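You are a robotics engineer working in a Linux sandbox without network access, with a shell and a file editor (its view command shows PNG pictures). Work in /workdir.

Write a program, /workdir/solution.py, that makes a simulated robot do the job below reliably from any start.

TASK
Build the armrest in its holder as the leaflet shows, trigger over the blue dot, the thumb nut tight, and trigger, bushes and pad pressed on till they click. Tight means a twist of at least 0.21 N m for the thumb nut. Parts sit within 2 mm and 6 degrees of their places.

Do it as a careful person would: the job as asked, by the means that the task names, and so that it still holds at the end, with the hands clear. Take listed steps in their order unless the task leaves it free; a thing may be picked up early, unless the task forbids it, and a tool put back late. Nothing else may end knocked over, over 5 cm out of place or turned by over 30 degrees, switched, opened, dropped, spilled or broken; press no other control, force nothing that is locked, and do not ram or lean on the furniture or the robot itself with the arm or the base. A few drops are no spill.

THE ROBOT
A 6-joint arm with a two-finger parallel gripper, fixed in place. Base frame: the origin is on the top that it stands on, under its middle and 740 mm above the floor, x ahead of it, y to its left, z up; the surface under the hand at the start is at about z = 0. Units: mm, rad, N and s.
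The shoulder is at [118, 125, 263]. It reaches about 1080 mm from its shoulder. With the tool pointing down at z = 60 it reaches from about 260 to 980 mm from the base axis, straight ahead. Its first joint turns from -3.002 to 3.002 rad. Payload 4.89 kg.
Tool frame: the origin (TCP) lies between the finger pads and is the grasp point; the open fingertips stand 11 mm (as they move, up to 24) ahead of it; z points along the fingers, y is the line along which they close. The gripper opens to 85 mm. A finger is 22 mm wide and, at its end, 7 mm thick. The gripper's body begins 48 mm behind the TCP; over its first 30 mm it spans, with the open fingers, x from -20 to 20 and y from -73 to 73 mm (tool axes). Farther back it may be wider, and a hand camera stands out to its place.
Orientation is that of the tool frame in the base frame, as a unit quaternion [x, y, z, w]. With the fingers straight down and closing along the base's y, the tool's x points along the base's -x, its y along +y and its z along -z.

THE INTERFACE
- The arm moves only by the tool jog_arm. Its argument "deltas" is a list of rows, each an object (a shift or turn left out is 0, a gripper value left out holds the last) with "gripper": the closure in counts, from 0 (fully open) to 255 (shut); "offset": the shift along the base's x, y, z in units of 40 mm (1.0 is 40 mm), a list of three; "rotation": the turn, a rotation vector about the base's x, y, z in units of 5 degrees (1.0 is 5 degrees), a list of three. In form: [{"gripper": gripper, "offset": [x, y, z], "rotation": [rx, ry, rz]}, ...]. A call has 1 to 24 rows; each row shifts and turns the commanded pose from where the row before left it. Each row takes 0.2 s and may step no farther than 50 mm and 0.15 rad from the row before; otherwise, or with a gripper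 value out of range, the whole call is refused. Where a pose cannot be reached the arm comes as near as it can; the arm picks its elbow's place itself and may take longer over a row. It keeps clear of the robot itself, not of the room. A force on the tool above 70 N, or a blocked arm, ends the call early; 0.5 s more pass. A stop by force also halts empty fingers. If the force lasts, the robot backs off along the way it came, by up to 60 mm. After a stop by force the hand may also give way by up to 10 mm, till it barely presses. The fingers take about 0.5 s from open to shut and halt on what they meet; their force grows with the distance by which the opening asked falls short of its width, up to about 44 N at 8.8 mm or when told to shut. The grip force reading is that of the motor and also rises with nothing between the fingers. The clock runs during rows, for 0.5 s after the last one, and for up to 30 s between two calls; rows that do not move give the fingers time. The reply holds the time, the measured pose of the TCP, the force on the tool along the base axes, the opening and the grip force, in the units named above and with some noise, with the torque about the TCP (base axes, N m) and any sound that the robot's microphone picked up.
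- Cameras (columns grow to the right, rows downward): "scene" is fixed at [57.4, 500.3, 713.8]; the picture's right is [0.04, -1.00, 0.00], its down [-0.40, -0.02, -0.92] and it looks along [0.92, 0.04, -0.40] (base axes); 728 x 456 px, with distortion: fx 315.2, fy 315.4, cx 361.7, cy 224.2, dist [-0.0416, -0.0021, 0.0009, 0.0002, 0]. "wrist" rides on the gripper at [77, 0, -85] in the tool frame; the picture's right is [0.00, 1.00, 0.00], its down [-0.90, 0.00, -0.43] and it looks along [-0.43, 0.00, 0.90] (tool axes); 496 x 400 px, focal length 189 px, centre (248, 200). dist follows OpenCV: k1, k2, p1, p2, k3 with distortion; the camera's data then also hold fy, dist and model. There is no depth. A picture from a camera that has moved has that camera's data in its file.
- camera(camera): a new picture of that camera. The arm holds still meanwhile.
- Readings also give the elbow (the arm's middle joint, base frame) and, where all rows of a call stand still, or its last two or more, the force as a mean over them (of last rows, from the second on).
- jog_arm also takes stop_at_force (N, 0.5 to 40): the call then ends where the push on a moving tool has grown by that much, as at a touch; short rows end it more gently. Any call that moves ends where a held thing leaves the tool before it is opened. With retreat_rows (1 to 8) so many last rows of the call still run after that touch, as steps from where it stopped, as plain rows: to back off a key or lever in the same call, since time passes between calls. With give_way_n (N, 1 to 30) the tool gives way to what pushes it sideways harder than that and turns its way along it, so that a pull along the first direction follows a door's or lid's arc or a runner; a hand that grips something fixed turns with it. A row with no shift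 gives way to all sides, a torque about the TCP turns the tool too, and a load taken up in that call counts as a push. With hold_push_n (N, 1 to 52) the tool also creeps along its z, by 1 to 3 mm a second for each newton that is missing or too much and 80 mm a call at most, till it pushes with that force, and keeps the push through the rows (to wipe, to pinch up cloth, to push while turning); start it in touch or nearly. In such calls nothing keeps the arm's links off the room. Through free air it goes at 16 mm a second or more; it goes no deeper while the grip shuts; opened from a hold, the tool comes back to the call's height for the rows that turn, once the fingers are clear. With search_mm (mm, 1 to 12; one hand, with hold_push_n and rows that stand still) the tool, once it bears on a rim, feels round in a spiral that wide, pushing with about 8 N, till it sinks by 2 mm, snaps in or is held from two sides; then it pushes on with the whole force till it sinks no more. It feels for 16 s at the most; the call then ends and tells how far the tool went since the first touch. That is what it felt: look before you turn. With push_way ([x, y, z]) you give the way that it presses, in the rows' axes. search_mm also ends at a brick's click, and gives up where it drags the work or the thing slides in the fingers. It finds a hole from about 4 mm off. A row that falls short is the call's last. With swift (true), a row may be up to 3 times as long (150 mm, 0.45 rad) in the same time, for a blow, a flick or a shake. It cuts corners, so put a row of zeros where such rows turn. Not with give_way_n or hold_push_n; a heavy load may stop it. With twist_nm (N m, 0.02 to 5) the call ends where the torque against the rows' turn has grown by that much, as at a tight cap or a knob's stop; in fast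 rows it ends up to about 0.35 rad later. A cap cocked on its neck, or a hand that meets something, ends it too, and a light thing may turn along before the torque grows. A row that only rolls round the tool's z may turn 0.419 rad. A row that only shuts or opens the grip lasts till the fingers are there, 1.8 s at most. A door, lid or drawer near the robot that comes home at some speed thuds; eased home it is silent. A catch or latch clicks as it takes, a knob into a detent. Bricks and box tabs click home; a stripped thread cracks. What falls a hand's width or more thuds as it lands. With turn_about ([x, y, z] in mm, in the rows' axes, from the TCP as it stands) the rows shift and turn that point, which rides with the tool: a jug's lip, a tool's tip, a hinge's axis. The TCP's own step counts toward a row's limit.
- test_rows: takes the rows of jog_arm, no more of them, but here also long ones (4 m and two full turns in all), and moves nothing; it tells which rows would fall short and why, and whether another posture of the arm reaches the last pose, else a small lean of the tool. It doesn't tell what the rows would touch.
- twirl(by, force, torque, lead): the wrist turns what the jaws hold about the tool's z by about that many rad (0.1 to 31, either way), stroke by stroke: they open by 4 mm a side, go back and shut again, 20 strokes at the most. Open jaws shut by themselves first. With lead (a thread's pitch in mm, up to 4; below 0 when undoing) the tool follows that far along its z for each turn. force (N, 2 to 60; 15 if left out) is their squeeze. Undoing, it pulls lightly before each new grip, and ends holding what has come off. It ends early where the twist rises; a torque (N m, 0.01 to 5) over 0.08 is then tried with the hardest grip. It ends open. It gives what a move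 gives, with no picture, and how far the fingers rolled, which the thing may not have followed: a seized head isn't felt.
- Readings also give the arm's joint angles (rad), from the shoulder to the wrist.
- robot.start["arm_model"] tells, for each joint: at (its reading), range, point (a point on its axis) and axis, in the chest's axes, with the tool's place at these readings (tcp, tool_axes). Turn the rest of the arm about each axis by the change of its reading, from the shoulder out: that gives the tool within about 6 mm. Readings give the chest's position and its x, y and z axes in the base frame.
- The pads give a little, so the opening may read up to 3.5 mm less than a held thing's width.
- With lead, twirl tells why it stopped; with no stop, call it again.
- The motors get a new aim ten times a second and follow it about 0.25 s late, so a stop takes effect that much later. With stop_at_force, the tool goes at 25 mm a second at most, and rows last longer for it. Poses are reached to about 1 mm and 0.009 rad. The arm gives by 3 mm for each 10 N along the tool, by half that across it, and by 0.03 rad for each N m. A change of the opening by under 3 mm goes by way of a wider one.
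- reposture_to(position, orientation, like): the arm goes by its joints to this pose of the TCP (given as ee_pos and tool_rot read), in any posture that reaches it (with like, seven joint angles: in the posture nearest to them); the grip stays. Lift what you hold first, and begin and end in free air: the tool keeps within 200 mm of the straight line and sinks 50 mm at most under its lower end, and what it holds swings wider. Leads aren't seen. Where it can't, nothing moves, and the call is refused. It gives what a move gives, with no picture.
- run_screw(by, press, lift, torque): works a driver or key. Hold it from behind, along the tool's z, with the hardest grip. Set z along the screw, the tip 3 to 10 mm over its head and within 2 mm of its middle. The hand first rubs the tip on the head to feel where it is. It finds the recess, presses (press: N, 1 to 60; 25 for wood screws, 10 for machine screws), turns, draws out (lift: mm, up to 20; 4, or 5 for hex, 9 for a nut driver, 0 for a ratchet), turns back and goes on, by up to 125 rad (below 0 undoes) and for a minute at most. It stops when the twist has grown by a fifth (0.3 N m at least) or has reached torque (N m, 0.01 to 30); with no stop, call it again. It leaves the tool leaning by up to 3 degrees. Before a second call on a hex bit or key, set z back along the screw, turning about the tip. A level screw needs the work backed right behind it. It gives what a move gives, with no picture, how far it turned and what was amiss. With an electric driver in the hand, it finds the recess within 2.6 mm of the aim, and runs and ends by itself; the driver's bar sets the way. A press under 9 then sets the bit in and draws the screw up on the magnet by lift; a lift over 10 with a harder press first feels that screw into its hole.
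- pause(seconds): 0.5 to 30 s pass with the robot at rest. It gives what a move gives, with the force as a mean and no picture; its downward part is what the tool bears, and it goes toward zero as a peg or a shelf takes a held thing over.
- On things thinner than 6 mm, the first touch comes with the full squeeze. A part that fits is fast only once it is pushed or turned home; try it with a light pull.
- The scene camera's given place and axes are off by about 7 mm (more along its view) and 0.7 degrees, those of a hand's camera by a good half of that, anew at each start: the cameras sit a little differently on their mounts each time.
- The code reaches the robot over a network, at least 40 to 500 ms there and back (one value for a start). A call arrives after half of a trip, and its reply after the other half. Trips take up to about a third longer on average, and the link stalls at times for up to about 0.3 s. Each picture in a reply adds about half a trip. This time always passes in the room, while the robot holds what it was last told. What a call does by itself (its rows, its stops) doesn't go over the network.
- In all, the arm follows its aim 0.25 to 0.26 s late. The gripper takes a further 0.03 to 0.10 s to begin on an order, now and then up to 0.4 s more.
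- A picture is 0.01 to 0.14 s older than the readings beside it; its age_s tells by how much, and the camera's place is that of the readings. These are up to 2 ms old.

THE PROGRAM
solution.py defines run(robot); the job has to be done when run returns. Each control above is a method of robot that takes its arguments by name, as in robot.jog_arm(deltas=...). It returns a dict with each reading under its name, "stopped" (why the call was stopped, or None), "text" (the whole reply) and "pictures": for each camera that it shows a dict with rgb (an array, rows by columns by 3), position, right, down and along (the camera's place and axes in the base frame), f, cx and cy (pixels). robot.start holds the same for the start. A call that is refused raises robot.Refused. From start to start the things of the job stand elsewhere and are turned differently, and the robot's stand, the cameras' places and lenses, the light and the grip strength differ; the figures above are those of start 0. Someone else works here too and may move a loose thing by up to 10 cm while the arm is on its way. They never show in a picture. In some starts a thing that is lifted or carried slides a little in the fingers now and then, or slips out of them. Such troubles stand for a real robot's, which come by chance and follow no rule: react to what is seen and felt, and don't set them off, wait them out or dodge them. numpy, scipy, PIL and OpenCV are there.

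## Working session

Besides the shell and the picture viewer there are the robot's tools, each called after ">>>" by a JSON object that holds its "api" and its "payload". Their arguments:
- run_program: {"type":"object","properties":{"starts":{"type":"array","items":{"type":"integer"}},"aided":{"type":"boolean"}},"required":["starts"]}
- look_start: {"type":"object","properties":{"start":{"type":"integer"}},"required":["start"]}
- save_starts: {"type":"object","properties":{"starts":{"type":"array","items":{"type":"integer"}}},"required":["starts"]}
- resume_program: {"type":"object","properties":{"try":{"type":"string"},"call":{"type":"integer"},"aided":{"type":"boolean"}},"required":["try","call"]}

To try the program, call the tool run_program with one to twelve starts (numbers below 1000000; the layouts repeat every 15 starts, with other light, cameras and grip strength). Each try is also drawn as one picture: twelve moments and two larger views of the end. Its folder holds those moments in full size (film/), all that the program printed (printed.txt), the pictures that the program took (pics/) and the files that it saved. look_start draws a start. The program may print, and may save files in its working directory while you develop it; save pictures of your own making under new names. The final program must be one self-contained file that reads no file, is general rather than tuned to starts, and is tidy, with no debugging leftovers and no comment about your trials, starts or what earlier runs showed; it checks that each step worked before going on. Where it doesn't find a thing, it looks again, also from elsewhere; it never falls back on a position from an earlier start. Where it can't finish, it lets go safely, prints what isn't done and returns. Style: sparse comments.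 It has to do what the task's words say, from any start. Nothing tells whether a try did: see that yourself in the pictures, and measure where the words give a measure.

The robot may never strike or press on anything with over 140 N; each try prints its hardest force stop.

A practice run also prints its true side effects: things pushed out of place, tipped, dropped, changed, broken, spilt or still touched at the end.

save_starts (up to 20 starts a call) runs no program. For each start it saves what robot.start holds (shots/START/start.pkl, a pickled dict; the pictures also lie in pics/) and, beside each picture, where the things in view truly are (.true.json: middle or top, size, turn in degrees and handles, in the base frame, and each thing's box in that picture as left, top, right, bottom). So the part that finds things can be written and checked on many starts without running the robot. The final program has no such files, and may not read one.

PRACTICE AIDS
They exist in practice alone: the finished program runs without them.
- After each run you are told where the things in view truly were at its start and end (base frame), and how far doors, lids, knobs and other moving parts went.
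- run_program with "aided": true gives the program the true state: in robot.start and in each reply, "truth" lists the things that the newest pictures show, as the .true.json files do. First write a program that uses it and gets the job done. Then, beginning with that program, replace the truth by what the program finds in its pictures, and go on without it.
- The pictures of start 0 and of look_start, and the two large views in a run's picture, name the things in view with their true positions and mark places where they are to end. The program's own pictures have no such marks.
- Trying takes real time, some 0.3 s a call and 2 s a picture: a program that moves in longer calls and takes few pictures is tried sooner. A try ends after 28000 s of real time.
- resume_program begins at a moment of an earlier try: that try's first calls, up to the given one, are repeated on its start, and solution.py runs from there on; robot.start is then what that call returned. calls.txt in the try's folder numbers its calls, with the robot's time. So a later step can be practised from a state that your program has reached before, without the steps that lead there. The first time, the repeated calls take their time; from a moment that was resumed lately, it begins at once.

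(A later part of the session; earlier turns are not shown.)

```bash
cd /workdir; cat src/c_arm.py src/d_vision.py
```

```text
# ---------------------------------------------------------------- the arm and its hand

SHOULDER = np.array([60.0, 0.0, 263.0])
UPPER_ARM, FOREARM, SIDE_STEP, WRIST_LINK, HAND_LENGTH = 425.0, 392.0, 134.0, 100.0, 242.0
JOINT_LOW = np.array([-2.3, -1.2, 0.13, -0.9, 0.35, -2.95])
JOINT_HIGH = np.array([2.3, 1.9, 2.84, 4.4, 2.79, 2.95])
DOWN = np.diag([-1.0, 1.0, -1.0])
CAMERA_MOUNT = pose([77, 0, -85], turn(Z * 90 * DEG) @ turn(-X * 25.5 * DEG))
OPENINGS = ([0, 60, 120, 170, 200, 215, 235, 255], [85.0, 65.2, 45.0, 27.9, 18.0, 13.1, 6.2, 0.0])
WIDE = 85.0


def spin(axis, angles):
    """Rotation matrices about one base axis, for an array of angles."""
    i, j = (axis + 1) % 3, (axis + 2) % 3
    R = np.zeros(np.shape(angles) + (3, 3))
    R[..., axis, axis] = 1
    R[..., i, i] = R[..., j, j] = np.cos(angles)
    R[..., j, i] = np.sin(angles)
    R[..., i, j] = -np.sin(angles)
    return R


def joints_for(T):
    """Joint angles for one or many tool poses, elbow up; NaN where out of reach."""
    R = T[..., :3, :3]
    w = T[..., :3, 3] - HAND_LENGTH * R[..., 2] - SHOULDER
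    with np.errstate(invalid="ignore"):
        reach = np.sqrt(w[..., 0] ** 2 + w[..., 1] ** 2 - SIDE_STEP ** 2)
        pan = np.arctan2(w[..., 1], w[..., 0]) - np.arctan2(SIDE_STEP, reach)
        M = spin(2, -pan) @ R
        sway = np.arcsin(np.clip(-M[..., 1, 2], -1, 1))
        pitch = np.arctan2(-M[..., 0, 2], -M[..., 2, 2])
        N = np.swapaxes(spin(1, pitch) @ spin(0, -sway) @ DOWN, -1, -2) @ M
        u, v = reach - WRIST_LINK * np.cos(pitch), w[..., 2] + WRIST_LINK * np.sin(pitch)
        elbow = np.arccos((u * u + v * v - UPPER_ARM ** 2 - FOREARM ** 2) / (2 * UPPER_ARM * FOREARM))
    lift = np.arctan2(u, v) - np.arctan2(FOREARM * np.sin(elbow), UPPER_ARM + FOREARM * np.cos(elbow))
    return np.stack([pan, lift, elbow, lift + elbow - pitch, sway + np.pi / 2,
                     np.arctan2(N[..., 1, 0], N[..., 0, 0])], -1)


def allowed(q):
    pitch = q[..., 1] + q[..., 2] - q[..., 3]
    return ((q > JOINT_LOW) & (q < JOINT_HIGH)).all(-1) & (pitch > -1.6) & (pitch < 1.0)


def arm_chain(q):
    """The tool pose and the elbow, forearm end, wrist corner and wrist centre, for joint angles."""
    pan, lift, bend, wrist, sway, roll = np.moveaxis(q, -1, 0)
    pitch, zero = lift + bend - wrist, np.zeros_like(pan)
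    elbow = UPPER_ARM * np.stack([np.sin(lift), zero, np.cos(lift)], -1)
    end = elbow + FOREARM * np.stack([np.sin(lift + bend), zero, np.cos(lift + bend)], -1)
    corner = end + SIDE_STEP * Y
    centre = corner + WRIST_LINK * np.stack([np.cos(pitch), zero, -np.sin(pitch)], -1)
    base = spin(2, pan)
    places = np.stack([elbow, end, corner, centre], -2) @ np.swapaxes(base, -1, -2) + SHOULDER
    T = np.zeros(pan.shape + (4, 4))
    T[..., :3, :3] = base @ spin(1, pitch) @ spin(0, np.pi / 2 - sway) @ DOWN @ spin(2, roll)
    T[..., :3, 3] = places[..., 3, :] + HAND_LENGTH * T[..., :3, 2]
    T[..., 3, 3] = 1
    return T, places


def arm_balls(q):
    """Balls that cover the forearm and the wrist."""
    elbow, end, corner, centre = np.moveaxis(arm_chain(q)[1], -2, 0)
    centres = [elbow + (end - elbow) * t for t in np.linspace(0, 1, 9)]
    centres += [end + (corner - end) * t for t in (-0.15, 0.35, 0.7, 1.0)]
    centres += [corner + (centre - corner) * t for t in (-0.2, 0.5)] + [elbow + corner - end]
    return np.stack(centres, -2), np.array([66] + [50] * 8 + [52, 48, 48, 52] + [50, 48, 70], float)


def fingertip(width):
    """How far the fingertips stand ahead of the TCP."""
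    return np.sqrt(57.5 ** 2 - (width / 2 - 5.7) ** 2) - 33.4


def finger_joints(width):
    """The inner knuckle, the outer knuckle and the driver's end of one finger, as (y, z)."""
    tip = fingertip(width)
    swing = np.arctan2(tip + 33.4, width / 2 - 5.7) - np.arctan2(44, 37)
    driver = [30.6 + 31.5 * np.cos(swing) + 3.7 * np.sin(swing), -83.5 + 31.5 * np.sin(swing) - 3.7 * np.cos(swing)]
    return np.array([[width / 2 + 7.5, tip - 44.5], [width / 2 + 25.5, tip - 51], driver])


def hand_balls(width):
    """Balls that cover the hand, in the tool frame, and a flag for those of the pads."""
    half, tip = width / 2, fingertip(width)
    inner, outer, driver = finger_joints(width)
    pad = [(x, half + y, tip, 0) for x in (-11, -5.5, 0, 5.5, 11) for y in (0, 7.5)]
    pad += [(x, half + 3.75, tip - z, 3.75) for x in (-7.4, -2.5, 2.5, 7.4) for z in (3.75, 9, 15, 21, 27, 34)]
    finger = [(x, half + y, tip - z, 4) for x in (-3.7, 3.7) for y, z in [(7.5, 8), (9, 15), (10, 23), (10.5, 32)]]
    for t in np.linspace(0, 1, 5):
        finger += [(x * (8 + 4.5 * min(1, 3 * t)), *(inner + t * ([13.2, -77.5] - inner)), 7) for x in (-1, 0, 1)]
        finger += [(x, *(outer + t * (driver - outer)), 7.5) for x in (-6.5, 6.5)]
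    finger += [(0, *((inner + outer) / 2), 8), (0, *((driver + [30.6, -83.5]) / 2), 12)]
    body = [(x, y, -57, 9) for x in (-8, 8) for y in (-12, 0, 12)] + [(0, y, -76, 24) for y in (-14, 14)]
    body += [(0, 0, z, 41) for z in (-112, -135)] + [(0, 0, z, 44) for z in (-165, -195, -225, -255)]
    body += [(83, 0, -95, 27), (55, 0, -112, 11)] + [(-41, y, z, 17) for y in (-14, 14) for z in (-86, -112)]
    one_side = np.array(pad + finger)
    balls = np.vstack([one_side, one_side * [1, -1, 1, 1], body])
    is_pad = np.arange(len(one_side)) < len(pad)
    return balls[:, :3], balls[:, 3], np.concatenate([is_pad, is_pad, np.zeros(len(body), bool)])


def hand_outlines(width):
    """Corner sets of the convex pieces of the hand that its camera sees."""
    half, tip = width / 2, fingertip(width)
    inner, outer, driver = finger_joints(width)

    def link(ends):
        return np.array([[s * x, y, z] for (cy, cz), x in ends for y, z in circle(6, cy, cz, 8) for s in (-1, 1)])

    pieces = [np.array(list(itertools.product((-11, 11), (half, half + 7.5), (tip - 37.5, tip)))),
              np.array([[x, half + y, tip - z] for x in (-7.5, 7.5) for y, z in [(7, 2), (11, 2), (15, 25), (7, 42)]]),
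              link([(inner, 14), (inner + 0.25 * ([13.2, -77.5] - inner), 19.5), ((13.2, -77.5), 19.5)]),
              link([(outer, 13.5), (driver, 13.5)]), link([(inner, 8), (outer, 8), (driver, 8)])]
    body = np.array([[12, -18, -48], [12, 18, -48], [12, -32, -62], [12, 32, -62], [30, -35, -85], [30, 35, -85]])
    return pieces + [p * [1, -1, 1] for p in pieces] + [body]


def counts_for(width):
    return int(round(np.interp(width, OPENINGS[1][::-1], OPENINGS[0][::-1])))


class Arm:
    """Moves the robot and keeps its newest readings, in the frame of the hand camera's data."""

    def __init__(self, robot):
        self.robot = robot
        self.counts = 0
        self.offsets = []
        self.offset = np.zeros(3)
        self.clicks = 0
        self.note(robot.start)

    def note(self, reply):
        self.reply = reply
        self.tool = pose(reply["ee_pos"] + self.offset, Rotation.from_quat(reply["tool_rot"]).as_matrix())
        self.force, self.torque = np.array(reply.get("mean force", reply["ft_force"])), np.array(reply["torque"])
        self.width = reply["width"]
        self.stopped = reply["stopped"]
        self.clicks += "snap" in reply["text"] or "click" in reply["text"]
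        return reply

    @property
    def place(self):
        return self.tool[:3, 3]

    @property
    def joints(self):
        return joints_for(self.tool)

    def picture(self):
        picture = self.robot.camera(camera="wrist")["pictures"]["wrist"]
        stated = np.array(picture["position"]) - self.tool[:3, :3] @ CAMERA_MOUNT[:3, 3]
        self.offsets.append(stated - self.reply["ee_pos"])
        self.offset = np.median(self.offsets, 0)
        self.tool[:3, 3] = self.reply["ee_pos"] + self.offset
        return picture

    def row(self, shift=(0, 0, 0), rotation=(0, 0, 0)):
        return {"gripper": self.counts, "offset": [float(v) / 40 for v in shift],
                "rotation": [float(v) / (5 * DEG) for v in rotation]}

    def rows_through(self, poses, step=45.0, angle=0.14):
        rows = []
        for a, b in zip([self.tool] + list(poses), poses):
            shift, rotation = b[:3, 3] - a[:3, 3], turn_of(b[:3, :3] @ a[:3, :3].T)
            count = int(np.ceil(max(norm(shift) / step, norm(rotation) / angle, 1e-3)))
            rows += [self.row(shift / count, rotation / count)] * count
        return rows

    def run(self, rows, **options):
        """Runs the rows and tells whether all of them ran."""
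        for i in range(0, len(rows), 24):
            self.note(self.robot.jog_arm(deltas=rows[i:i + 24], **options))
            if self.stopped:
                return False
        return True

    def move(self, goal, step=45.0, rest=0, **options):
        return self.run(self.rows_through([goal], step) + [self.row()] * rest, **options)

    def shift(self, offset, step=45.0, rest=0, **options):
        return self.move(shifted(self.tool, offset), step, rest, **options)

    def rest(self, rows=3, **options):
        return self.run([self.row()] * rows, **options)

    def settle(self, goal):
        """Creeps up to a pose. Each move ends a little at random, so later steps are damped more."""
        for gain in (1.0, 0.5, 0.35):
            shift, rotation = goal[:3, 3] - self.place, turn_of(goal[:3, :3] @ self.tool[:3, :3].T)
            gain = 1.0 if norm(shift) > 2.5 else gain
            self.run([self.row(gain * shift, gain * rotation)] + [self.row()] * (gain == 1))

    def relax(self):
        """Gives way till nothing presses on the tool."""
        for _ in range(3):
            push = np.where(np.abs(self.force) > [1.5, 1.5, 2.5], self.force, 0) * [0.15, 0.15, 0.33]
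            push[2] = max(push[2], 0)
            if not push.any():
                break
            self.run([self.row(push), self.row(), self.row()])

    def open_to(self, width):
        self.counts = counts_for(width)
        self.rest(1)


# ---------------------------------------------------------------- pictures and edge fitting

class Lens:
    """What has been learnt about the hand camera: its true place on the mount, and its colours."""

    def __init__(self):
        self.correction = np.eye(4)
        self.table_colour = None


class View:
    def __init__(self, picture, lens, width):
        self.rgb, self.f, self.lens = picture["rgb"], picture["f"], lens
        self.centre = np.array([picture["cx"], picture["cy"]]) - 0.5
        self.size = np.array(self.rgb.shape[1::-1])
        axes = np.column_stack([picture["right"], picture["down"], picture["along"]])
        self.stated = pose(picture["position"], Rotation.from_matrix(axes).as_matrix())
        self.distortion = picture.get("dist")
        self.smooth = cv2.GaussianBlur(self.rgb.astype(np.float32), (0, 0), 0.6)
        self.hand = np.zeros(self.rgb.shape[:2], np.uint8)
        if width is not None:
            self.cover_hand(width)

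    @property
    def camera(self):
        return self.stated @ self.lens.correction

    @property
    def eye(self):
        return self.camera[:3, 3]

    @property
    def tool(self):
        return self.stated @ inverse(CAMERA_MOUNT)

    def cover_hand(self, width):
        for corners in hand_outlines(width):
            pixels = np.clip(self.project(apply(self.tool, corners)), -2000, 2000)
            cv2.fillConvexPoly(self.hand, cv2.convexHull(np.round(pixels).astype(np.int32)), 1)
        calibrated = self.lens.correction[:3, 3].any()
        self.hand = cv2.dilate(self.hand, np.ones((5, 5) if calibrated else (21, 21), np.uint8))

    def project(self, points):
        local = apply(inverse(self.camera), points)
        flat = np.where(local[..., 2:] > 5, local[..., :2] / np.maximum(local[..., 2:], 5), 50.0)
        if self.distortion is not None:
            r2 = np.minimum(np.sum(flat * flat, -1, keepdims=True), 3)
            flat = flat * (1 + self.distortion[0] * r2 + self.distortion[1] * r2 * r2)
        return self.centre + self.f * flat

    def shows(self, pixels, margin=3):
        inside = ((pixels > margin) & (pixels < self.size - 1 - margin)).all(-1)
        at = np.where(inside[..., None], pixels + 0.5, 0).astype(int)
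        return inside & (self.hand[at[..., 1], at[..., 0]] == 0)


def sample(image, pixels):
    grid = pixels.reshape(-1, pixels.shape[-2], 2).astype(np.float32)
    values = cv2.remap(image, grid, None, cv2.INTER_LINEAR, borderMode=cv2.BORDER_REPLICATE)
    return values.reshape(pixels.shape[:-1] + image.shape[2:])


def in_front(thing, view, others):
    """Those of the other things that may hide some of this one."""
    eye, ray = view.eye, thing.middle - view.eye
    found = []
    for other in others:
        t = np.clip((other.middle - eye) @ ray / (ray @ ray), 0, 1)
        if other is not thing and norm(eye + t * ray - other.middle) < other.shape.radius + thing.shape.radius:
            found.append(other)
    return found


def edge_points(thing, view, others):
    """The thing's edge points that the picture should show: index, place and whether on an outline."""
    eye = view.eye
    index, outline = thing.shape.visible_edges(apply(inverse(thing.pose), eye))
    points = apply(thing.pose, thing.shape.points[index])
    seen = view.shows(view.project(points))
    for other in in_front(thing, view, others) if seen.any() else []:
        seen[seen] = ~other.hides(points[seen], eye)
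    return index[seen], points[seen], outline[seen]


def find_edges(thing, view, points, index, reach):
    """Looks across each model edge for an edge in the picture: its place, normal and strength."""
    pixels = view.project(points)
    along = unit(view.project(points + 0.5 * thing.shape.tangents[index] @ thing.pose[:3, :3].T) - pixels)
    across = along[:, ::-1] * [1, -1]
    steps = np.arange(-reach - 1, reach + 1.01, 0.5)
    line = pixels[:, None] + steps[:, None] * across[:, None]
    profile = sum(sample(view.smooth, line + k * along[:, None]) for k in (-1, 0, 1)) / 3
    slope = norm(profile[:, 2:] - profile[:, :-2]) / np.sqrt(profile.mean((1, 2)) + 10)[:, None]
    before, middle, after, steps = slope[:, :-2], slope[:, 1:-1], slope[:, 2:], steps[2:-2]
    merit = np.minimum(middle, 2.5) * np.exp(-0.5 * (steps / (0.6 * reach)) ** 2)
    merit *= (middle >= after) & (middle > before)
    best = np.arange(len(pixels)), merit.argmax(1)
    a, b, c = before[best], middle[best], after[best]
    offset = steps[best[1]] + np.clip(0.25 * (a - c) / np.minimum(a - 2 * b + c, -1e-6), -0.25, 0.25)
    return pixels + offset[:, None] * across, across, np.clip(b / 1.3 - 0.2, 0, 1) * (merit[best] > 0)


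class Match:
    """Edges of one thing as found in one picture."""

    def __init__(self, thing, view, others, reach):
        self.thing, self.view = thing, view
        self.index, points, self.outline = edge_points(thing, view, others)
        self.count = len(points)
        if self.count:
            self.pixels, self.normals, self.strength = find_edges(thing, view, points, self.index, reach)
            self.share = thing.shape.weights[self.index]

    def misfit(self):
        """Pixel errors, and their slopes by a move of the thing and by one of the camera."""
        points, camera = apply(self.thing.pose, self.thing.shape.points[self.index]), self.view.camera
        local = apply(inverse(camera), points)
        errors = np.sum((self.pixels - self.view.project(points)) * self.normals, 1)
        depth = np.maximum(local[:, 2:], 5)
        pull = np.column_stack([self.normals, -np.sum(self.normals * local[:, :2] / depth, 1)]) * self.view.f / depth
        world = pull @ camera[:3, :3].T
        return (errors, np.hstack([world, np.cross(points - self.thing.middle, world)]),
                -np.hstack([pull, np.cross(local, pull)]))


def stiffness(shifts, turns, axes=np.eye(3)):
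    """How firmly a fit keeps to its first guess, from spreads in mm and degrees about these axes."""
    K = np.zeros((6, 6))
    K[:3, :3] = axes @ np.diag(1 / np.square(shifts)) @ axes.T
    K[3:, 3:] = axes @ np.diag(1 / np.square(np.array(turns) * DEG)) @ axes.T
    return K


FREE = stiffness([10, 10, 10], [15, 15, 15])
LEVEL = stiffness([10, 10, 0.01], [0.01, 0.01, 15])


def fit(things, views, reaches, prior=FREE, others=(), lens=None):
    """Moves the things till their edges lie on those of the pictures; given a lens, the camera too."""
    first = [(thing.middle, thing.pose[:3, :3]) for thing in things]
    size = 6 * len(things) + 6
    for reach in reaches:
        matches = [[Match(thing, view, others, reach) for view in views] for thing in things]
        for _ in range(2):
            H, g = np.zeros((size, size)), np.zeros(size)
            H[-6:, -6:] = stiffness([2, 2, 2], [0.3, 0.3, 0.3]) * (1 if lens else 1e12)
            for i, thing in enumerate(things):
                own = np.r_[6 * i:6 * i + 6]
                both = np.r_[own, size - 6:size]
                H[np.ix_(own, own)] += prior
                g[own] -= prior @ np.r_[thing.middle - first[i][0], turn_of(thing.pose[:3, :3] @ first[i][1].T)]
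                for match in (m for m in matches[i] if m.count):
                    errors, by_thing, by_camera = match.misfit()
                    J = np.hstack([by_thing, by_camera])
                    weights = match.strength * match.share / (1 + (errors / (0.25 * reach)) ** 2)
                    H[np.ix_(both, both)] += J.T @ (J * weights[:, None])
                    g[both] += J.T @ (errors * weights)
            step = np.linalg.solve(H, g).reshape(-1, 6)
            for thing, change in zip(things, step):
                thing.pose = shifted(turned(thing.pose, change[3:], thing.middle), change[:3])
            if lens:
                lens.correction = lens.correction @ pose(step[-1, :3], turn(step[-1, 3:]))


def edge_support(thing, views, others=()):
    """The share of the thing's edges that the pictures bear out."""
    found, total = 0.0, 8.0
    for match in (Match(thing, view, others, 2.5) for view in views):
        if match.count:
            found += np.sum(match.share * match.strength * np.exp(-0.5 * (match.misfit()[0] / 0.7) ** 2))
            total += match.share.sum()
    return found / total
```

```bash
cd /workdir; cat src/f_plan.py src/g_skills.py
```

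```text
# ---------------------------------------------------------------- planning

class Grip:
    """A way to hold a part: the tool's pose in the part's frame, the part's width there, a cost."""

    def __init__(self, point, closing, approach, depth, width, cost, exact=True):
        axes = np.column_stack([np.cross(closing, approach), closing, approach])
        self.pose = pose(np.asarray(point) + approach * (depth - fingertip(width)), axes)
        self.point, self.width, self.cost, self.exact = point, width, cost, exact

    def squared(self, held):
        """The part's pose in the tool frame once the fingers have centred it."""
        point = apply(held, self.point)
        return shifted(turned(held, turn_of(turn_between(held[:3, :3] @ self.pose[:3, 1], Y)), point), -Y * point[1])


def fan(point, closing, width, leans, depth, cost=0.0, exact=40):
    """Grips at one point, leaning from straight down about the closing line, with the hand either way round."""
    return [Grip(point, side * np.asarray(closing), turn(np.asarray(closing) * lean * DEG) @ -Z, depth, width,
                 cost + (lean / 15) ** 2 * 0.3 + abs(lean) / 15, abs(lean) <= exact)
            for lean in leans for side in (1, -1)]


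def leans(limit, step=15):
    return range(-limit, limit + 1, step)


def round_grips(width, points, limit, exact):
    return [grip for a in np.arange(12) * 15 * DEG for z, depth, cost in points
            for grip in fan([0, 0, z], turn(Z * a) @ Y, width, leans(limit), depth, cost, exact)]


def grips_for(kind):
    if kind is COLUMN:
        return [grip for closing, width, cost in [(Y, 21, 0), (X, 46, 0.3)]
                for z, depth, limit, more in [(105, 15, 60, 0), (108, 7, 180, 2), (60, 8, 135, 3), (14, 7, 180, 4)]
                for grip in fan([0, 0, z], closing, width, leans(limit), depth, cost + more, 45 if z > 100 else -1)]
    if kind is SLEEVE:
        grips = [grip for x, cost in [(0, 0), (-25, 1.5), (25, 1), (50, 3)]
                 for grip in fan([x, 0, 80], Y, 44, leans(180), 10, cost, 30)]
        grips += [grip for closing, width in [(Y, 33.5), (X, 57.5)] for z in (25, 45)
                  for grip in fan([0, 0, z], closing, width, leans(180), 5, 5, -1)]
        return grips + [grip for a in np.arange(12) * 15 * DEG
                        for grip in fan([0, 0, 101], turn(Z * a) @ Y, 8, leans(60), 5, 6, -1)]
    if kind is TRIGGER:
        return [grip for closing, width, cost in [(Y, 24, 0), (X, 18, 0.3)]
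                for grip in fan([0, 0, 39], closing, width, leans(180), 3.5, cost, 15)] + [
                grip for closing, width in [(Y, 16), (X, 12)]
                for grip in fan([0, 0, 16], closing, width, leans(180), 4, 3, -1)]
    if kind is PLUNGER:
        return round_grips(12, [(8, 3.5, 0)], 180, 0)
    if kind is RING:
        return round_grips(36, [(2, 3.5, 0), (2, 1.2, 2)], 30, 0)
    if kind is WASHER:
        return round_grips(24, [(1.25, 3, 0), (1.25, 0.7, 2)], 30, 0)
    if kind is NUT:
        return round_grips(28, [(6, 3.5, 0)], 90, 0)
    if kind is BUSH:
        return round_grips(30, [(8, 4, 0)], 90, 15)
    if kind is PLATE:
        return [grip for x, cost in [(0, 0), (-15, 0.7), (15, 0.7), (-35, 2), (35, 2), (-55, 4), (55, 4)]
                for grip in fan([x, 0, 3.5], Y, 44, leans(180), 2.5, cost, 15 if abs(x) < 20 else -1)]
    return [grip for x, cost in [(0, 0), (-25, 0.7), (25, 0.7), (-50, 2), (50, 2), (-80, 4), (80, 4)]
            for grip in fan([x, 0, 14], Y, 56, leans(180), 9, cost, 15 if abs(x) < 30 else -1)]


GRIPS = {kind: grips_for(kind) for kind in PARTS}


def spread(poses, points):
    """The points as they stand at each of the poses."""
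    return points @ np.swapaxes(poses[..., :3, :3], -1, -2) + poses[..., None, :3, 3]


def skin(shape, spacing=7.0):
    """Points all over a shape."""
    points = [shape.points[::max(1, len(shape.points) // 120)]]
    for solid in shape.solids:
        low, high = solid.corners.min(0), solid.corners.max(0)
        grid = np.array(list(itertools.product(*[np.linspace(a + 0.01, b - 0.01, 2 + int((b - a) / spacing))
                                                 for a, b in zip(low, high)])))
        points.append(grid[(solid.distance(grid) <= 0) & (solid.distance(grid) > -spacing / 2)])
    return np.vstack(points)


SKINS = {kind: skin(kind.shape) for kind in PARTS}


class Room:
    """Everything that the robot knows to be around it."""

    def __init__(self):
        self.stand = Thing(STAND, np.eye(4))
        self.things = []
        self.walls = np.zeros((0, 4))

    def all(self, kind):
        return [thing for thing in self.things if thing.kind is kind]

    def one(self, kind):
        return next(iter(self.all(kind)), None)

    def gaps(self, points, radii, ignore=(), within=25.0):
        """For balls in the base frame, each one's gap to the table, the walls and the things."""
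        flat, radii = points.reshape(-1, 3), np.broadcast_to(radii, points.shape[:-1]).ravel()
        reach = within + radii.max()
        distance = np.minimum(flat[:, 2], reach)
        for wall in self.walls:
            distance = np.minimum(distance, flat @ wall[:3] + wall[3])
        low, high = flat.min(0) - reach, flat.max(0) + reach
        for thing in self.things + [self.stand]:
            corners = thing.corners
            if thing not in ignore and (corners.max(0) > low).all() and (corners.min(0) < high).all():
                margin = 8.0 if thing.kind in (LEAFLET, TIN, CARTON) else 0.0
                distance = np.minimum(distance, thing.distance(flat, reach + margin) - margin)
        return np.minimum(distance - radii, within).reshape(points.shape[:-1])

    def hand_gap(self, tools, width, ignore=(), within=25.0):
        """The least gap of the hand and arm at each tool pose; far below zero where out of reach."""
        q = joints_for(tools)
        result = np.full(len(tools), -100.0)
        ok = allowed(q)
        if ok.any():
            centres, radii, _ = hand_balls(width)
            big = radii > 10
            result[ok] = np.minimum.reduce([
                self.gaps(spread(tools[ok], centres[~big]), radii[~big], ignore, within).min(1),
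                self.gaps(spread(tools[ok], centres[big]), radii[big], ignore, within + 3).min(1) - 3,
                self.gaps(*arm_balls(q[ok]), ignore, within + 5).min(1) - 5])
        return result

    def gap(self, tools, width, load=None, within=25.0):
        """The same with a held part, given as (thing, its pose in the tool frame)."""
        if load is None:
            return self.hand_gap(tools, width, (), within)
        thing, held = load
        part = self.gaps(spread(tools @ held, SKINS[thing.kind]), 0.0, [thing], within).min(1)
        return np.minimum(part, self.hand_gap(tools, width, [thing], within))


def joint_line(a, b):
    """Tool poses on the straight line between two sets of joint angles, a row apart."""
    tools = arm_chain(a + np.linspace(0, 1, 12)[:, None] * (b - a))[0]
    swing = max(norm(turn_of(q[:3, :3] @ p[:3, :3].T)) for p, q in zip(tools, tools[1:]))
    count = int(np.ceil(11 * max(norm(np.diff(tools[:, :3, 3], axis=0)).max() / 44, swing / 0.135, 0.01)))
    return arm_chain(a + np.linspace(0, 1, 3 * count + 1)[1:, None] * (b - a))[0]


def raised(tool, height):
    """Joint angles that put the tool at this height, drawn in toward the base as far as needed."""
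    inward = -unit((tool[:3, 3] - SHOULDER) * [1, 1, 0])
    for back in (0, 15, 40, 80, 140, -30, -80):
        q = joints_for(shifted(tool, Z * max(0, height - tool[2, 3]) + inward * back))
        if allowed(q):
            return q
    return None


def plan_path(room, start, goal, width, load=None):
    """Tool poses that lead from start to goal clear of everything, or None."""
    a, b = joints_for(start), joints_for(goal)
    if not allowed(b) or np.isnan(a).any():
        return None
    ends = np.minimum(room.gap(np.array([start, goal]), width, load), 14) - 1.5
    high = max(start[2, 3], goal[2, 3])
    routes = [[]]
    for height in [high, high + 30, high + 70, max(high + 110, 250), 330, 420]:
        first, last = raised(start, height), raised(goal, height)
        routes += [[first], [last], [first, last]]
        if first is not None and last is not None:
            routes += [[first, np.r_[first[:5], last[5]], last], [first, np.r_[last[:5], first[5]], last]]
    for margin, stops in itertools.product((14.0, 6.0), routes):
        if any(q is None for q in stops):
            continue
        stops = [a] + stops + [b]
        legs = [joint_line(p, q) for p, q in zip(stops, stops[1:]) if p is a or norm(p - q) > 1e-4]
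        tools = np.concatenate(legs)
        need = np.minimum.reduce([ends[0] + margin / 70 * norm(tools[:, :3, 3] - start[:3, 3]),
                                  ends[1] + margin / 70 * norm(tools[:, :3, 3] - goal[:3, 3])]).clip(None, margin)
        if all((room.gap(tools[k::3], width, load, 16.0) >= need[k::3]).all() for k in (1, 0, 2)):
            return [tool for leg in legs for tool in [*leg[2::3], leg[-1]]][:-1]
    return None


def camera_at(eye, target, upward, lift=0.0):
    """The tool pose that aims the camera at a point, which then shows above the picture's middle."""
    along = unit(target - eye)
    right = unit(np.cross(along, upward))
    axes = turn(-right * lift) @ np.column_stack([right, np.cross(along, right), along])
    return pose(eye, axes) @ inverse(CAMERA_MOUNT)


def plan_views(room, tool, target, distance, count, width=WIDE, taken=()):
    """Tool poses for pictures of a point from well-spread directions, in the order to take them."""
    tools, rays, costs = [], [], []
    for height, around, extra in itertools.product((80, 62, 48, 35), range(0, 360, 30), (0, 45, 110)):
        out = turn(Z * around * DEG) @ X
        ray = np.cos(height * DEG) * out + np.sin(height * DEG) * Z
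        for roll in (0, 70, -70):
            tools.append(camera_at(target + ray * (distance + extra), target, turn(Z * roll * DEG) @ out, 8 * DEG))
            rays.append(ray)
            costs.append(extra / 60 + abs(height - 62) / 50 + abs(roll) / 300)
    tools, rays, costs = np.array(tools), np.array(rays), np.array(costs)
    ok = np.flatnonzero(allowed(joints_for(tools)))
    ok = ok[room.hand_gap(tools[ok], width, within=14.0) > 12] if len(ok) else ok
    tools, rays, costs = tools[ok], rays[ok], costs[ok]
    sight = target + rays[:, None] * np.arange(20, 150, 8.0)[:, None]
    for thing in room.things if len(ok) else []:
        if thing.distance(target[None])[0] > 6:
            costs += 2.0 * (thing.distance(sight.reshape(-1, 3), 10.0).reshape(len(rays), -1).min(1) < 6)
    chosen, taken, q, joints = [], list(taken), joints_for(tool), joints_for(tools)
    for _ in range(count if len(ok) else 0):
        apart = np.min([angle_between(rays, ray) for ray in taken] + [np.full(len(rays), 50 * DEG)], 0)
        best = np.argmin(costs + 0.25 * np.abs(joints - q).max(1) - apart / (12 * DEG))
        chosen.append(tools[best])
        taken.append(rays[best])
        q = joints[best]
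    return chosen


def backed(tools, distance):
    return tools @ pose(-Z * distance)


def discomfort(tools):
    """A cost for tool poses near the ends of the arm's range; infinite beyond them."""
    q = joints_for(tools)
    cost = 3 * np.maximum(0, 0.45 - q[..., 2]) + np.maximum(0, np.abs(q[..., 5]) - 2.2) + 0.15 * np.abs(q[..., 5])
    return np.where(allowed(q), cost, np.inf)


def grasp_costs(room, thing, tools, width, leave):
    """For grips on a thing as it lies: a cost, and how far to open before and after."""
    cost, opening = np.full(len(tools), np.inf), np.zeros(len(tools))
    base = np.maximum.reduce([discomfort(t) for t in (tools, shifted(tools, leave), backed(tools, 35))])
    live = np.flatnonzero(np.isfinite(base))
    if len(live):
        live = live[room.hand_gap(tools[live], width, [thing], 3.0) > 0.3]
    for spare, extra in [(18, 0), (11, 0.5), (6, 2)]:
        wide = min(WIDE, width + spare)
        if not len(live):
            break
        gap = np.min([room.hand_gap(backed(tools[live], back), wide, (), 3.0) for back in (0, 10, 22, 35)], 0)
        beside = room.hand_gap(shifted(tools[live], 4 * Z), wide, [thing], 4.0)
        total = np.where(gap > 0.3, base[live] + extra + (4 - beside), np.inf)
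        better = total < cost[live]
        cost[live[better]], opening[live[better]] = total[better], wide
        live = live[cost[live] > base[live] + extra + 0.5]
    return cost, opening


# ---------------------------------------------------------------- handling

class Setback(Exception):
    """A step did not go as planned."""


def variants(kind, T):
    """The poses in which a thing looks the same as in this one."""
    count = {0: 12, 1: 1, 2: 2}[kind.symmetry]
    return [T @ pose(R=turn(Z * 2 * np.pi * k / count)) for k in range(count)]


class Plan:
    """A grip on a thing, the openings before and after, and the pose that the thing is to get."""

    def __init__(self, grip, opening, goal, release):
        self.grip, self.opening, self.goal, self.release = grip, opening, goal, release


def plan_move(room, thing, grips, goals, rise):
    """The best grip that can take the thing and bring it down on one of the goals, or None."""
    best, least, here = None, np.inf, thing.pose
    for width in sorted({grip.width for grip in grips}):
        group = [grip for grip in grips if grip.width == width]
        local = np.array([grip.pose for grip in group])
        reachable = np.any([np.isfinite(discomfort(goal @ local)) for goal in goals], 0)
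        taking, openings = np.full(len(group), np.inf), np.zeros(len(group))
        taking[reachable], openings[reachable] = grasp_costs(room, thing, here @ local[reachable], width, 25 * Z)
        taking += [grip.cost for grip in group]
        for goal in goals:
            live = np.flatnonzero(taking < least)
            thing.pose = goal
            giving, releases = grasp_costs(room, thing, goal @ local[live], width, rise * Z)
            thing.pose = here
            total = taking[live] + giving
            if len(live) and total.min() < least:
                k = total.argmin()
                least, best = total[k], Plan(group[live[k]], openings[live[k]], goal, releases[k])
    return best


class Worker:
    def __init__(self, robot):
        self.robot, self.arm = robot, Arm(robot)
        self.room, self.lens = Room(), Lens()
        self.load = None

    def go(self, goal):
        path = plan_path(self.room, self.arm.tool, goal, self.arm.width, self.load)
        if path is None:
            raise Setback("no clear way for the arm")
        if not self.arm.run(self.arm.rows_through(path)):
            raise Setback("the arm was stopped on its way: " + self.arm.stopped)

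    def look(self):
        return View(self.arm.picture(), self.lens, self.arm.width)

    def look_around(self, target, distance, count):
        views = []
        for tool in plan_views(self.room, self.arm.tool, target, distance, count, self.arm.width):
            self.go(tool)
            views.append(self.look())
        return views

    def study(self, thing, count=2):
        views = self.look_around(thing.middle, 115 + 0.6 * thing.shape.radius, count)
        fit([thing], views, (5, 4, 3, 2), others=self.room.things)
        return views

    def take(self, thing, plan):
        arm, tool = self.arm, thing.pose @ plan.grip.pose
        arm.open_to(plan.opening)
        self.go(backed(tool, 35))
        arm.move(backed(tool, 30), rest=1)
        arm.move(backed(tool, 2), step=5, stop_at_force=6)
        arm.settle(tool)
        arm.open_to(0)
        arm.rest(2)
        self.load = thing, plan.grip.squared(inverse(arm.tool) @ thing.pose)

    def check_load(self):
        thing, held = self.load
        view = self.look()
        thing.pose = view.tool @ held
        fit([thing], [view], (8, 5, 3, 2), stiffness([0.3, 0.1, 5], [0.2, 1, 0.3], view.tool[:3, :3]), self.room.things)
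        self.load = thing, inverse(view.tool) @ thing.pose
        return view
```

```bash
cd /workdir; cat dev/harness.py dev/p1.py dev/t2.py dev/mk.sh dev/lg.sh dev/sh.py dev/d2.py; cat dev/tr.py
```

```text
# ======== dev harness
import pickle as _pk, time as _tm, os as _os, re as _re, traceback as _tb, io as _io
_KINDS={k.name:k for k in PARTS+[HOLDER,PARTS_BOARD,SLEEVE_BOARD,LEAFLET,TIN,CARTON,STAND]}
_LOG=[None]
def log(*a):
    if _LOG[0] is None: _LOG[0]=open('log.txt','a')
    with np.printoptions(precision=2,suppress=True,linewidth=200): print(*a,file=_LOG[0],flush=True)
class Logged:
    def __init__(s,robot,n=0):
        s._r=robot; s.start=robot.start; s.Refused=robot.Refused; s.n=n; s.truth=robot.start.get('truth')
    def __getattr__(s,name):
        f=getattr(s._r,name)
        def call(**k):
            o=f(**k); s.n+=1
            if o.get('truth'): s.truth=o['truth']
            if name=='camera': log(f'#{s.n} camera',k['camera']); return o
            d=k.get('deltas'); a={x:(np.round(v,2).tolist() if not isinstance(v,str) else v) for x,v in k.items() if x!='deltas'}
            ds='' if d is None else f"{len(d)}r d={np.round(40*np.sum([r.get('offset',[0,0,0]) for r in d],0),1).tolist()} g{d[-1].get('gripper')}"
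            extra=' | '.join(l for l in o['text'].split('\n') if l.strip() and l!=o.get('stopped') and not _re.match(r'\s*(clock|joints allow|stopped in|ee_pos|tool_rot|ft_force|torque|width|grasp_force|joint angles|elbow|chest|truth)',l))
            log(f"#{s.n} {name if name!='jog_arm' else ''} {ds} {a or ''} -> t{o.get('clock')} p{o.get('ee_pos')} F{o.get('ft_force')} w{o.get('width')} gf{o.get('grasp_force')} {'STOP '+str(o['stopped'])[:70] if o.get('stopped') else ''} | {extra[:400]}")
            return o
        return call
class _P(_pk.Pickler):
    def persistent_id(s,o):
        if isinstance(o,Kind): return 'K'+o.name
        if isinstance(o,Shape):
            for k in _KINDS.values():
                if k.shape is o: return 'S'+k.name
        if isinstance(o,Logged): return 'R'
    def reducer_override(s,o):
        if type(o).__name__ in globals() and type(o) is globals()[type(o).__name__] and hasattr(o,'__dict__') and not isinstance(o,type) and type(o).__module__==Thing.__module__:
            return (dict,([('__cls__',type(o).__name__)],),None,None,iter(o.__dict__.items()))
        return NotImplemented
def _revive(o,memo):
    if id(o) in memo: return memo[id(o)]
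    if isinstance(o,dict) and '__cls__' in o:
        r=object.__new__(globals()[o['__cls__']]); memo[id(o)]=r
        for k,v in o.items():
            if k!='__cls__': setattr(r,k,_revive(v,memo))
        return r
    if isinstance(o,list):
        r=[]; memo[id(o)]=r; r+=[_revive(v,memo) for v in o]; return r
    if isinstance(o,tuple): return tuple(_revive(v,memo) for v in o)
    if isinstance(o,dict): return {k:_revive(v,memo) for k,v in o.items()}
    return o
def dump(o,name):
    with open(name,'wb') as f: _P(f).dump(o)
def undump(name,robot=None):
    class U(_pk.Unpickler):
        def persistent_load(s,i): return robot if i=='R' else _KINDS[i[1:]] if i[0]=='K' else _KINDS[i[1:]].shape
    raw=U(open(name,'rb')).load()
    return _revive(raw,{})
def checkpoint(w,tag):
    n=w.arm.robot.n; r=w.arm.reply; w.arm.reply={k:v for k,v in r.items() if k!='pictures'}
    dump(w,f'ck_{n}.pkl'); log(f'==== checkpoint {tag} after call {n}  cpu {_tm.process_time():.0f}')
def restore(path,robot):
    n=int(_re.search(r'ck_(\d+)',path).group(1)); L=Logged(robot,n); w=undump(path,L)
    if 'ee_pos' in robot.start: w.arm.note(robot.start)
    return w
def pp(T):
    return f"{np.round(T[:3,3],2).tolist()} up{np.round(np.degrees(T[:2,2]),1).tolist()}{'+' if T[2,2]>0 else '-'} yaw{np.degrees(np.arctan2(T[1,0],T[0,0])):.1f}"
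def overlay(things,views,name,others=(),scale=3,half=70):
    ims=[]
    for v in views:
        c=v.project(things[0].middle); r=int(max(half/2,things[0].shape.radius*v.f/norm(v.eye-things[0].middle)*1.2+8)); sc=400/(2*r)
        M=np.array([[sc,0,200-sc*c[0]],[0,sc,200-sc*c[1]]]); im=cv2.warpAffine(v.rgb,M,(400,400),flags=cv2.INTER_CUBIC)
        for t in things:
            _,P,_o=edge_points(t,v,others)
            for p in (v.project(P) if len(P) else []): cv2.circle(im,tuple(np.round((p*sc+M[:,2])*8).astype(int)),6,(255,0,0) if t is things[0] else (255,255,0),-1,cv2.LINE_AA,3)
        ims.append(im)
    cv2.imwrite(name+'.png',np.hstack(ims)[...,::-1])

def Tz(x,y,z,yaw): return pose([x,y,z],turn(Z*yaw*DEG))
def start7(w):
    L=[(HOLDER,Tz(510.5,-240.1,0,0)),(COLUMN,Tz(819.2,-277,12,-148.3)),(SLEEVE,Tz(681.5,-410.9,0,-24)),(TRIGGER,Tz(398.6,-197.2,0,15)),
    (PLUNGER,Tz(530.4,-364.6,0,0)),(PLUNGER,Tz(217,-379,12,0)),(RING,Tz(170,-260,24,0)),(PLATE,Tz(428.8,-397.8,0,108)),(WASHER,Tz(350.7,-335,24,0)),
    (NUT,Tz(594.5,-312.1,0,0)),(BUSH,Tz(418.5,-256.1,0,0)),(BUSH,Tz(314,-227,12,0)),(PAD,pose([818.7,-120.7,6.6],turn(np.array([-8.6,.7,46.6])*DEG))),
    (PARTS_BOARD,Tz(260.1,-340.1,0,180)),(SLEEVE_BOARD,Tz(809.8,-265.7,0,-176.8)),(LEAFLET,Tz(386,-597,0,-178))]
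    w.room.things=[Thing(k,T) for k,T in L]
    w.room.walls=np.array([[0,1,0,720.]])
    w.lens.correction=pose([-2,.26,-5],turn(Z*.08*DEG))
def fetch(w,t,goal,rise,tag):
    before=t.pose.copy(); views=w.study(t); log(tag,'study',pp(before),'->',pp(t.pose),'support',edge_support(t,views,w.room.things)); overlay([t],views,tag+'_study',w.room.things)
    t0=_tm.time(); plan=plan_move(w.room,t,[g for g in GRIPS[t.kind] if g.exact],variants(t.kind,goal),rise); log('plan',_tm.time()-t0,pp(plan.grip.pose),plan.opening,plan.release)
    w.take(t,plan); log('held',pp(w.load[1])); v0=w.check_load(); log('held seen',pp(w.load[1])); overlay([t],[v0],tag+'_held0')
    w.arm.shift(Z*25,step=10)
    w.go(shifted(plan.goal,Z*rise)@inverse(w.load[1]))
    v=w.check_load(); log('held seen',pp(w.load[1])); overlay([t],[v],tag+'_held1')
    w.arm.settle(shifted(plan.goal,Z*rise)@inverse(w.load[1]))
    return plan
def where(w,H): 
    T=inverse(H)@w.arm.tool@w.load[1]; log('part in holder frame',pp(T)); return T
def letgo(w,plan,up=35):
    a=w.arm; a.relax()
    t=w.load[0]; t.pose=a.tool@w.load[1]; a.open_to(plan.release); w.load=None; a.move(backed(a.tool,up),step=12)
def seen(w,tag,H):
    v=w.check_load(); log('held seen',pp(w.load[1])); overlay([w.load[0]],[v],tag,w.room.things); return where(w,H)
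def creep(w,H,step,n,limit):
    for i in range(n):
        w.arm.shift(-Z*step,rest=2); where(w,H)
        if w.arm.force[2]>limit: break
def show(w,t,H,tag):
    views=w.study(t,2); log(tag,pp(inverse(H)@t.pose),edge_support(t,views,w.room.things)); overlay([t],views,tag,w.room.things); w.arm.rest(1); checkpoint(w,tag)

def down(w,S,dist,goalz,push=8):
    a=w.arm; a.shift(-Z*dist,step=4,stop_at_force=4); T=where(w,S)
    if T[2,3]>goalz+2: a.rest(2,hold_push_n=push,search_mm=3); where(w,S)
def run(robot):
    a=Arm(robot); rng=np.random.default_rng(1); out=[]
    while len(out)<450:
        az=rng.uniform(-1.5,0.9); o=np.array([np.cos(az),np.sin(az),0]); z=rng.uniform(15,130) if rng.random()<.65 else rng.uniform(130,380)
        tilt=rng.uniform(0,50)*DEG*(rng.random()<.7); ta=rng.uniform(0,2*np.pi)
        R=turn(tilt*np.array([np.cos(ta),np.sin(ta),0]))@turn(Z*rng.uniform(-np.pi,np.pi))@DOWN
        far=pose(SHOULDER*[1,0,0]+o*560+Z*z,R); q=joints_for(far)
        if not allowed(q): continue
        q0=a.joints; path=arm_chain(q0+np.linspace(0,1,9)[1:,None]*(q-q0))[0]
        rs=np.arange(540,100,-5.); ok=allowed(joints_for(np.array([shifted(far,o*(r-560)) for r in rs]))); r=rs[max(0,np.argmin(ok)-1)] if not ok.all() else rs[-1]
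        rows=a.rows_through(list(path)+[shifted(far,o*(r-560))],1e4,10)
        try: t=robot.test_rows(deltas=rows)['text']
        except robot.Refused as e: t='refused '+str(e)
        out.append((far,o,r,t))
    _pk.dump(out,open('self.pkl','wb'))
#!/bin/bash
# usage: mk.sh [extra dev files]  -> solution.py
cd /workdir; cat src/[a-y]_*.py "$@" > solution.py
#!/bin/bash
f=$(ls -d /workdir/runs/$1* | tail -1)/log.txt
sed -e 's/| *joints allow[^|]*//; s/joints allow[^|]*//; s/STOP stopped in row \([0-9]*\): the force on the tool changed[^|]*/STOPF\1/; s/, /,/g; s/stop_at_force/saf/; s/mean force:/mF/; s/part in holder frame/  part/' $f | cut -c1-${2:-200}
import sys,glob,cv2,numpy as np
sys.path.insert(0,'/workdir/dev')
from vz import *
d=sorted(glob.glob('/workdir/runs/'+sys.argv[1]+'*'))[-1]; ims=[]
for n in sys.argv[2:]:
    for f in sorted(glob.glob(f'{d}/{n}.png')):
        im=cv2.imread(f)[...,::-1]; ims+=[im[:,i:i+400] for i in range(0,im.shape[1],400)] if im.shape[1]%400==0 else [im]
save('a',tile(ims,4 if ims[0].shape[1]==400 else 3))
import sys; sys.path.insert(0,'/workdir'); sys.path.insert(0,'dev')
from solution import *
import json
from vz import *
def pic(p):
    d=json.load(open(p+'.json')); d['rgb']=cv2.imread(p+'.png')[...,::-1].copy(); return d
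if __name__=='__main__':
    w=undump('runs/007_start7/ck_29.pkl'); c=w.room.one(COLUMN); ims=[]
    for p in sys.argv[1:]:
        v=View(pic(p),w.lens,21); c.pose=v.tool@w.load[1]
        fit([c],[v],(6,5,3,2,2),stiffness([3,.5,5],[.5,2,1],v.tool[:3,:3]),others=[w.room.one(HOLDER)]); print(pp(inverse(v.tool)@c.pose))
        ims.append(up(v.rgb[140:340,198:298],4))
    save('a',np.hstack(ims))
import json,sys
def things(i):
    out=[]
    for c in ['scene','wrist']:
        for t in json.load(open(f'shots/{i}/pics/000_{c}.true.json'))['things']:
            if not any(o['name']==t['name'] and o['centre']==t['centre'] for o in out): out.append(t)
    return out
if __name__=='__main__':
    import collections,math
    by=collections.defaultdict(list)
    for i in range(15):
        for t in things(i): by[t['name']].append((i,t))
    for n,l in by.items():
        print(n)
        for i,t in l: print('  ',i,[int(v) for v in t['centre']],'r',int(math.hypot(*t['centre'][:2])),[int(v) for v in t['size']],'yaw',t['yaw'],'tilt',t['tilt'],t['foot_top_z'],{k:v for k,v in t.items() if k not in ('name','centre','size','yaw','tilt','foot_top_z','box')} or '')
```

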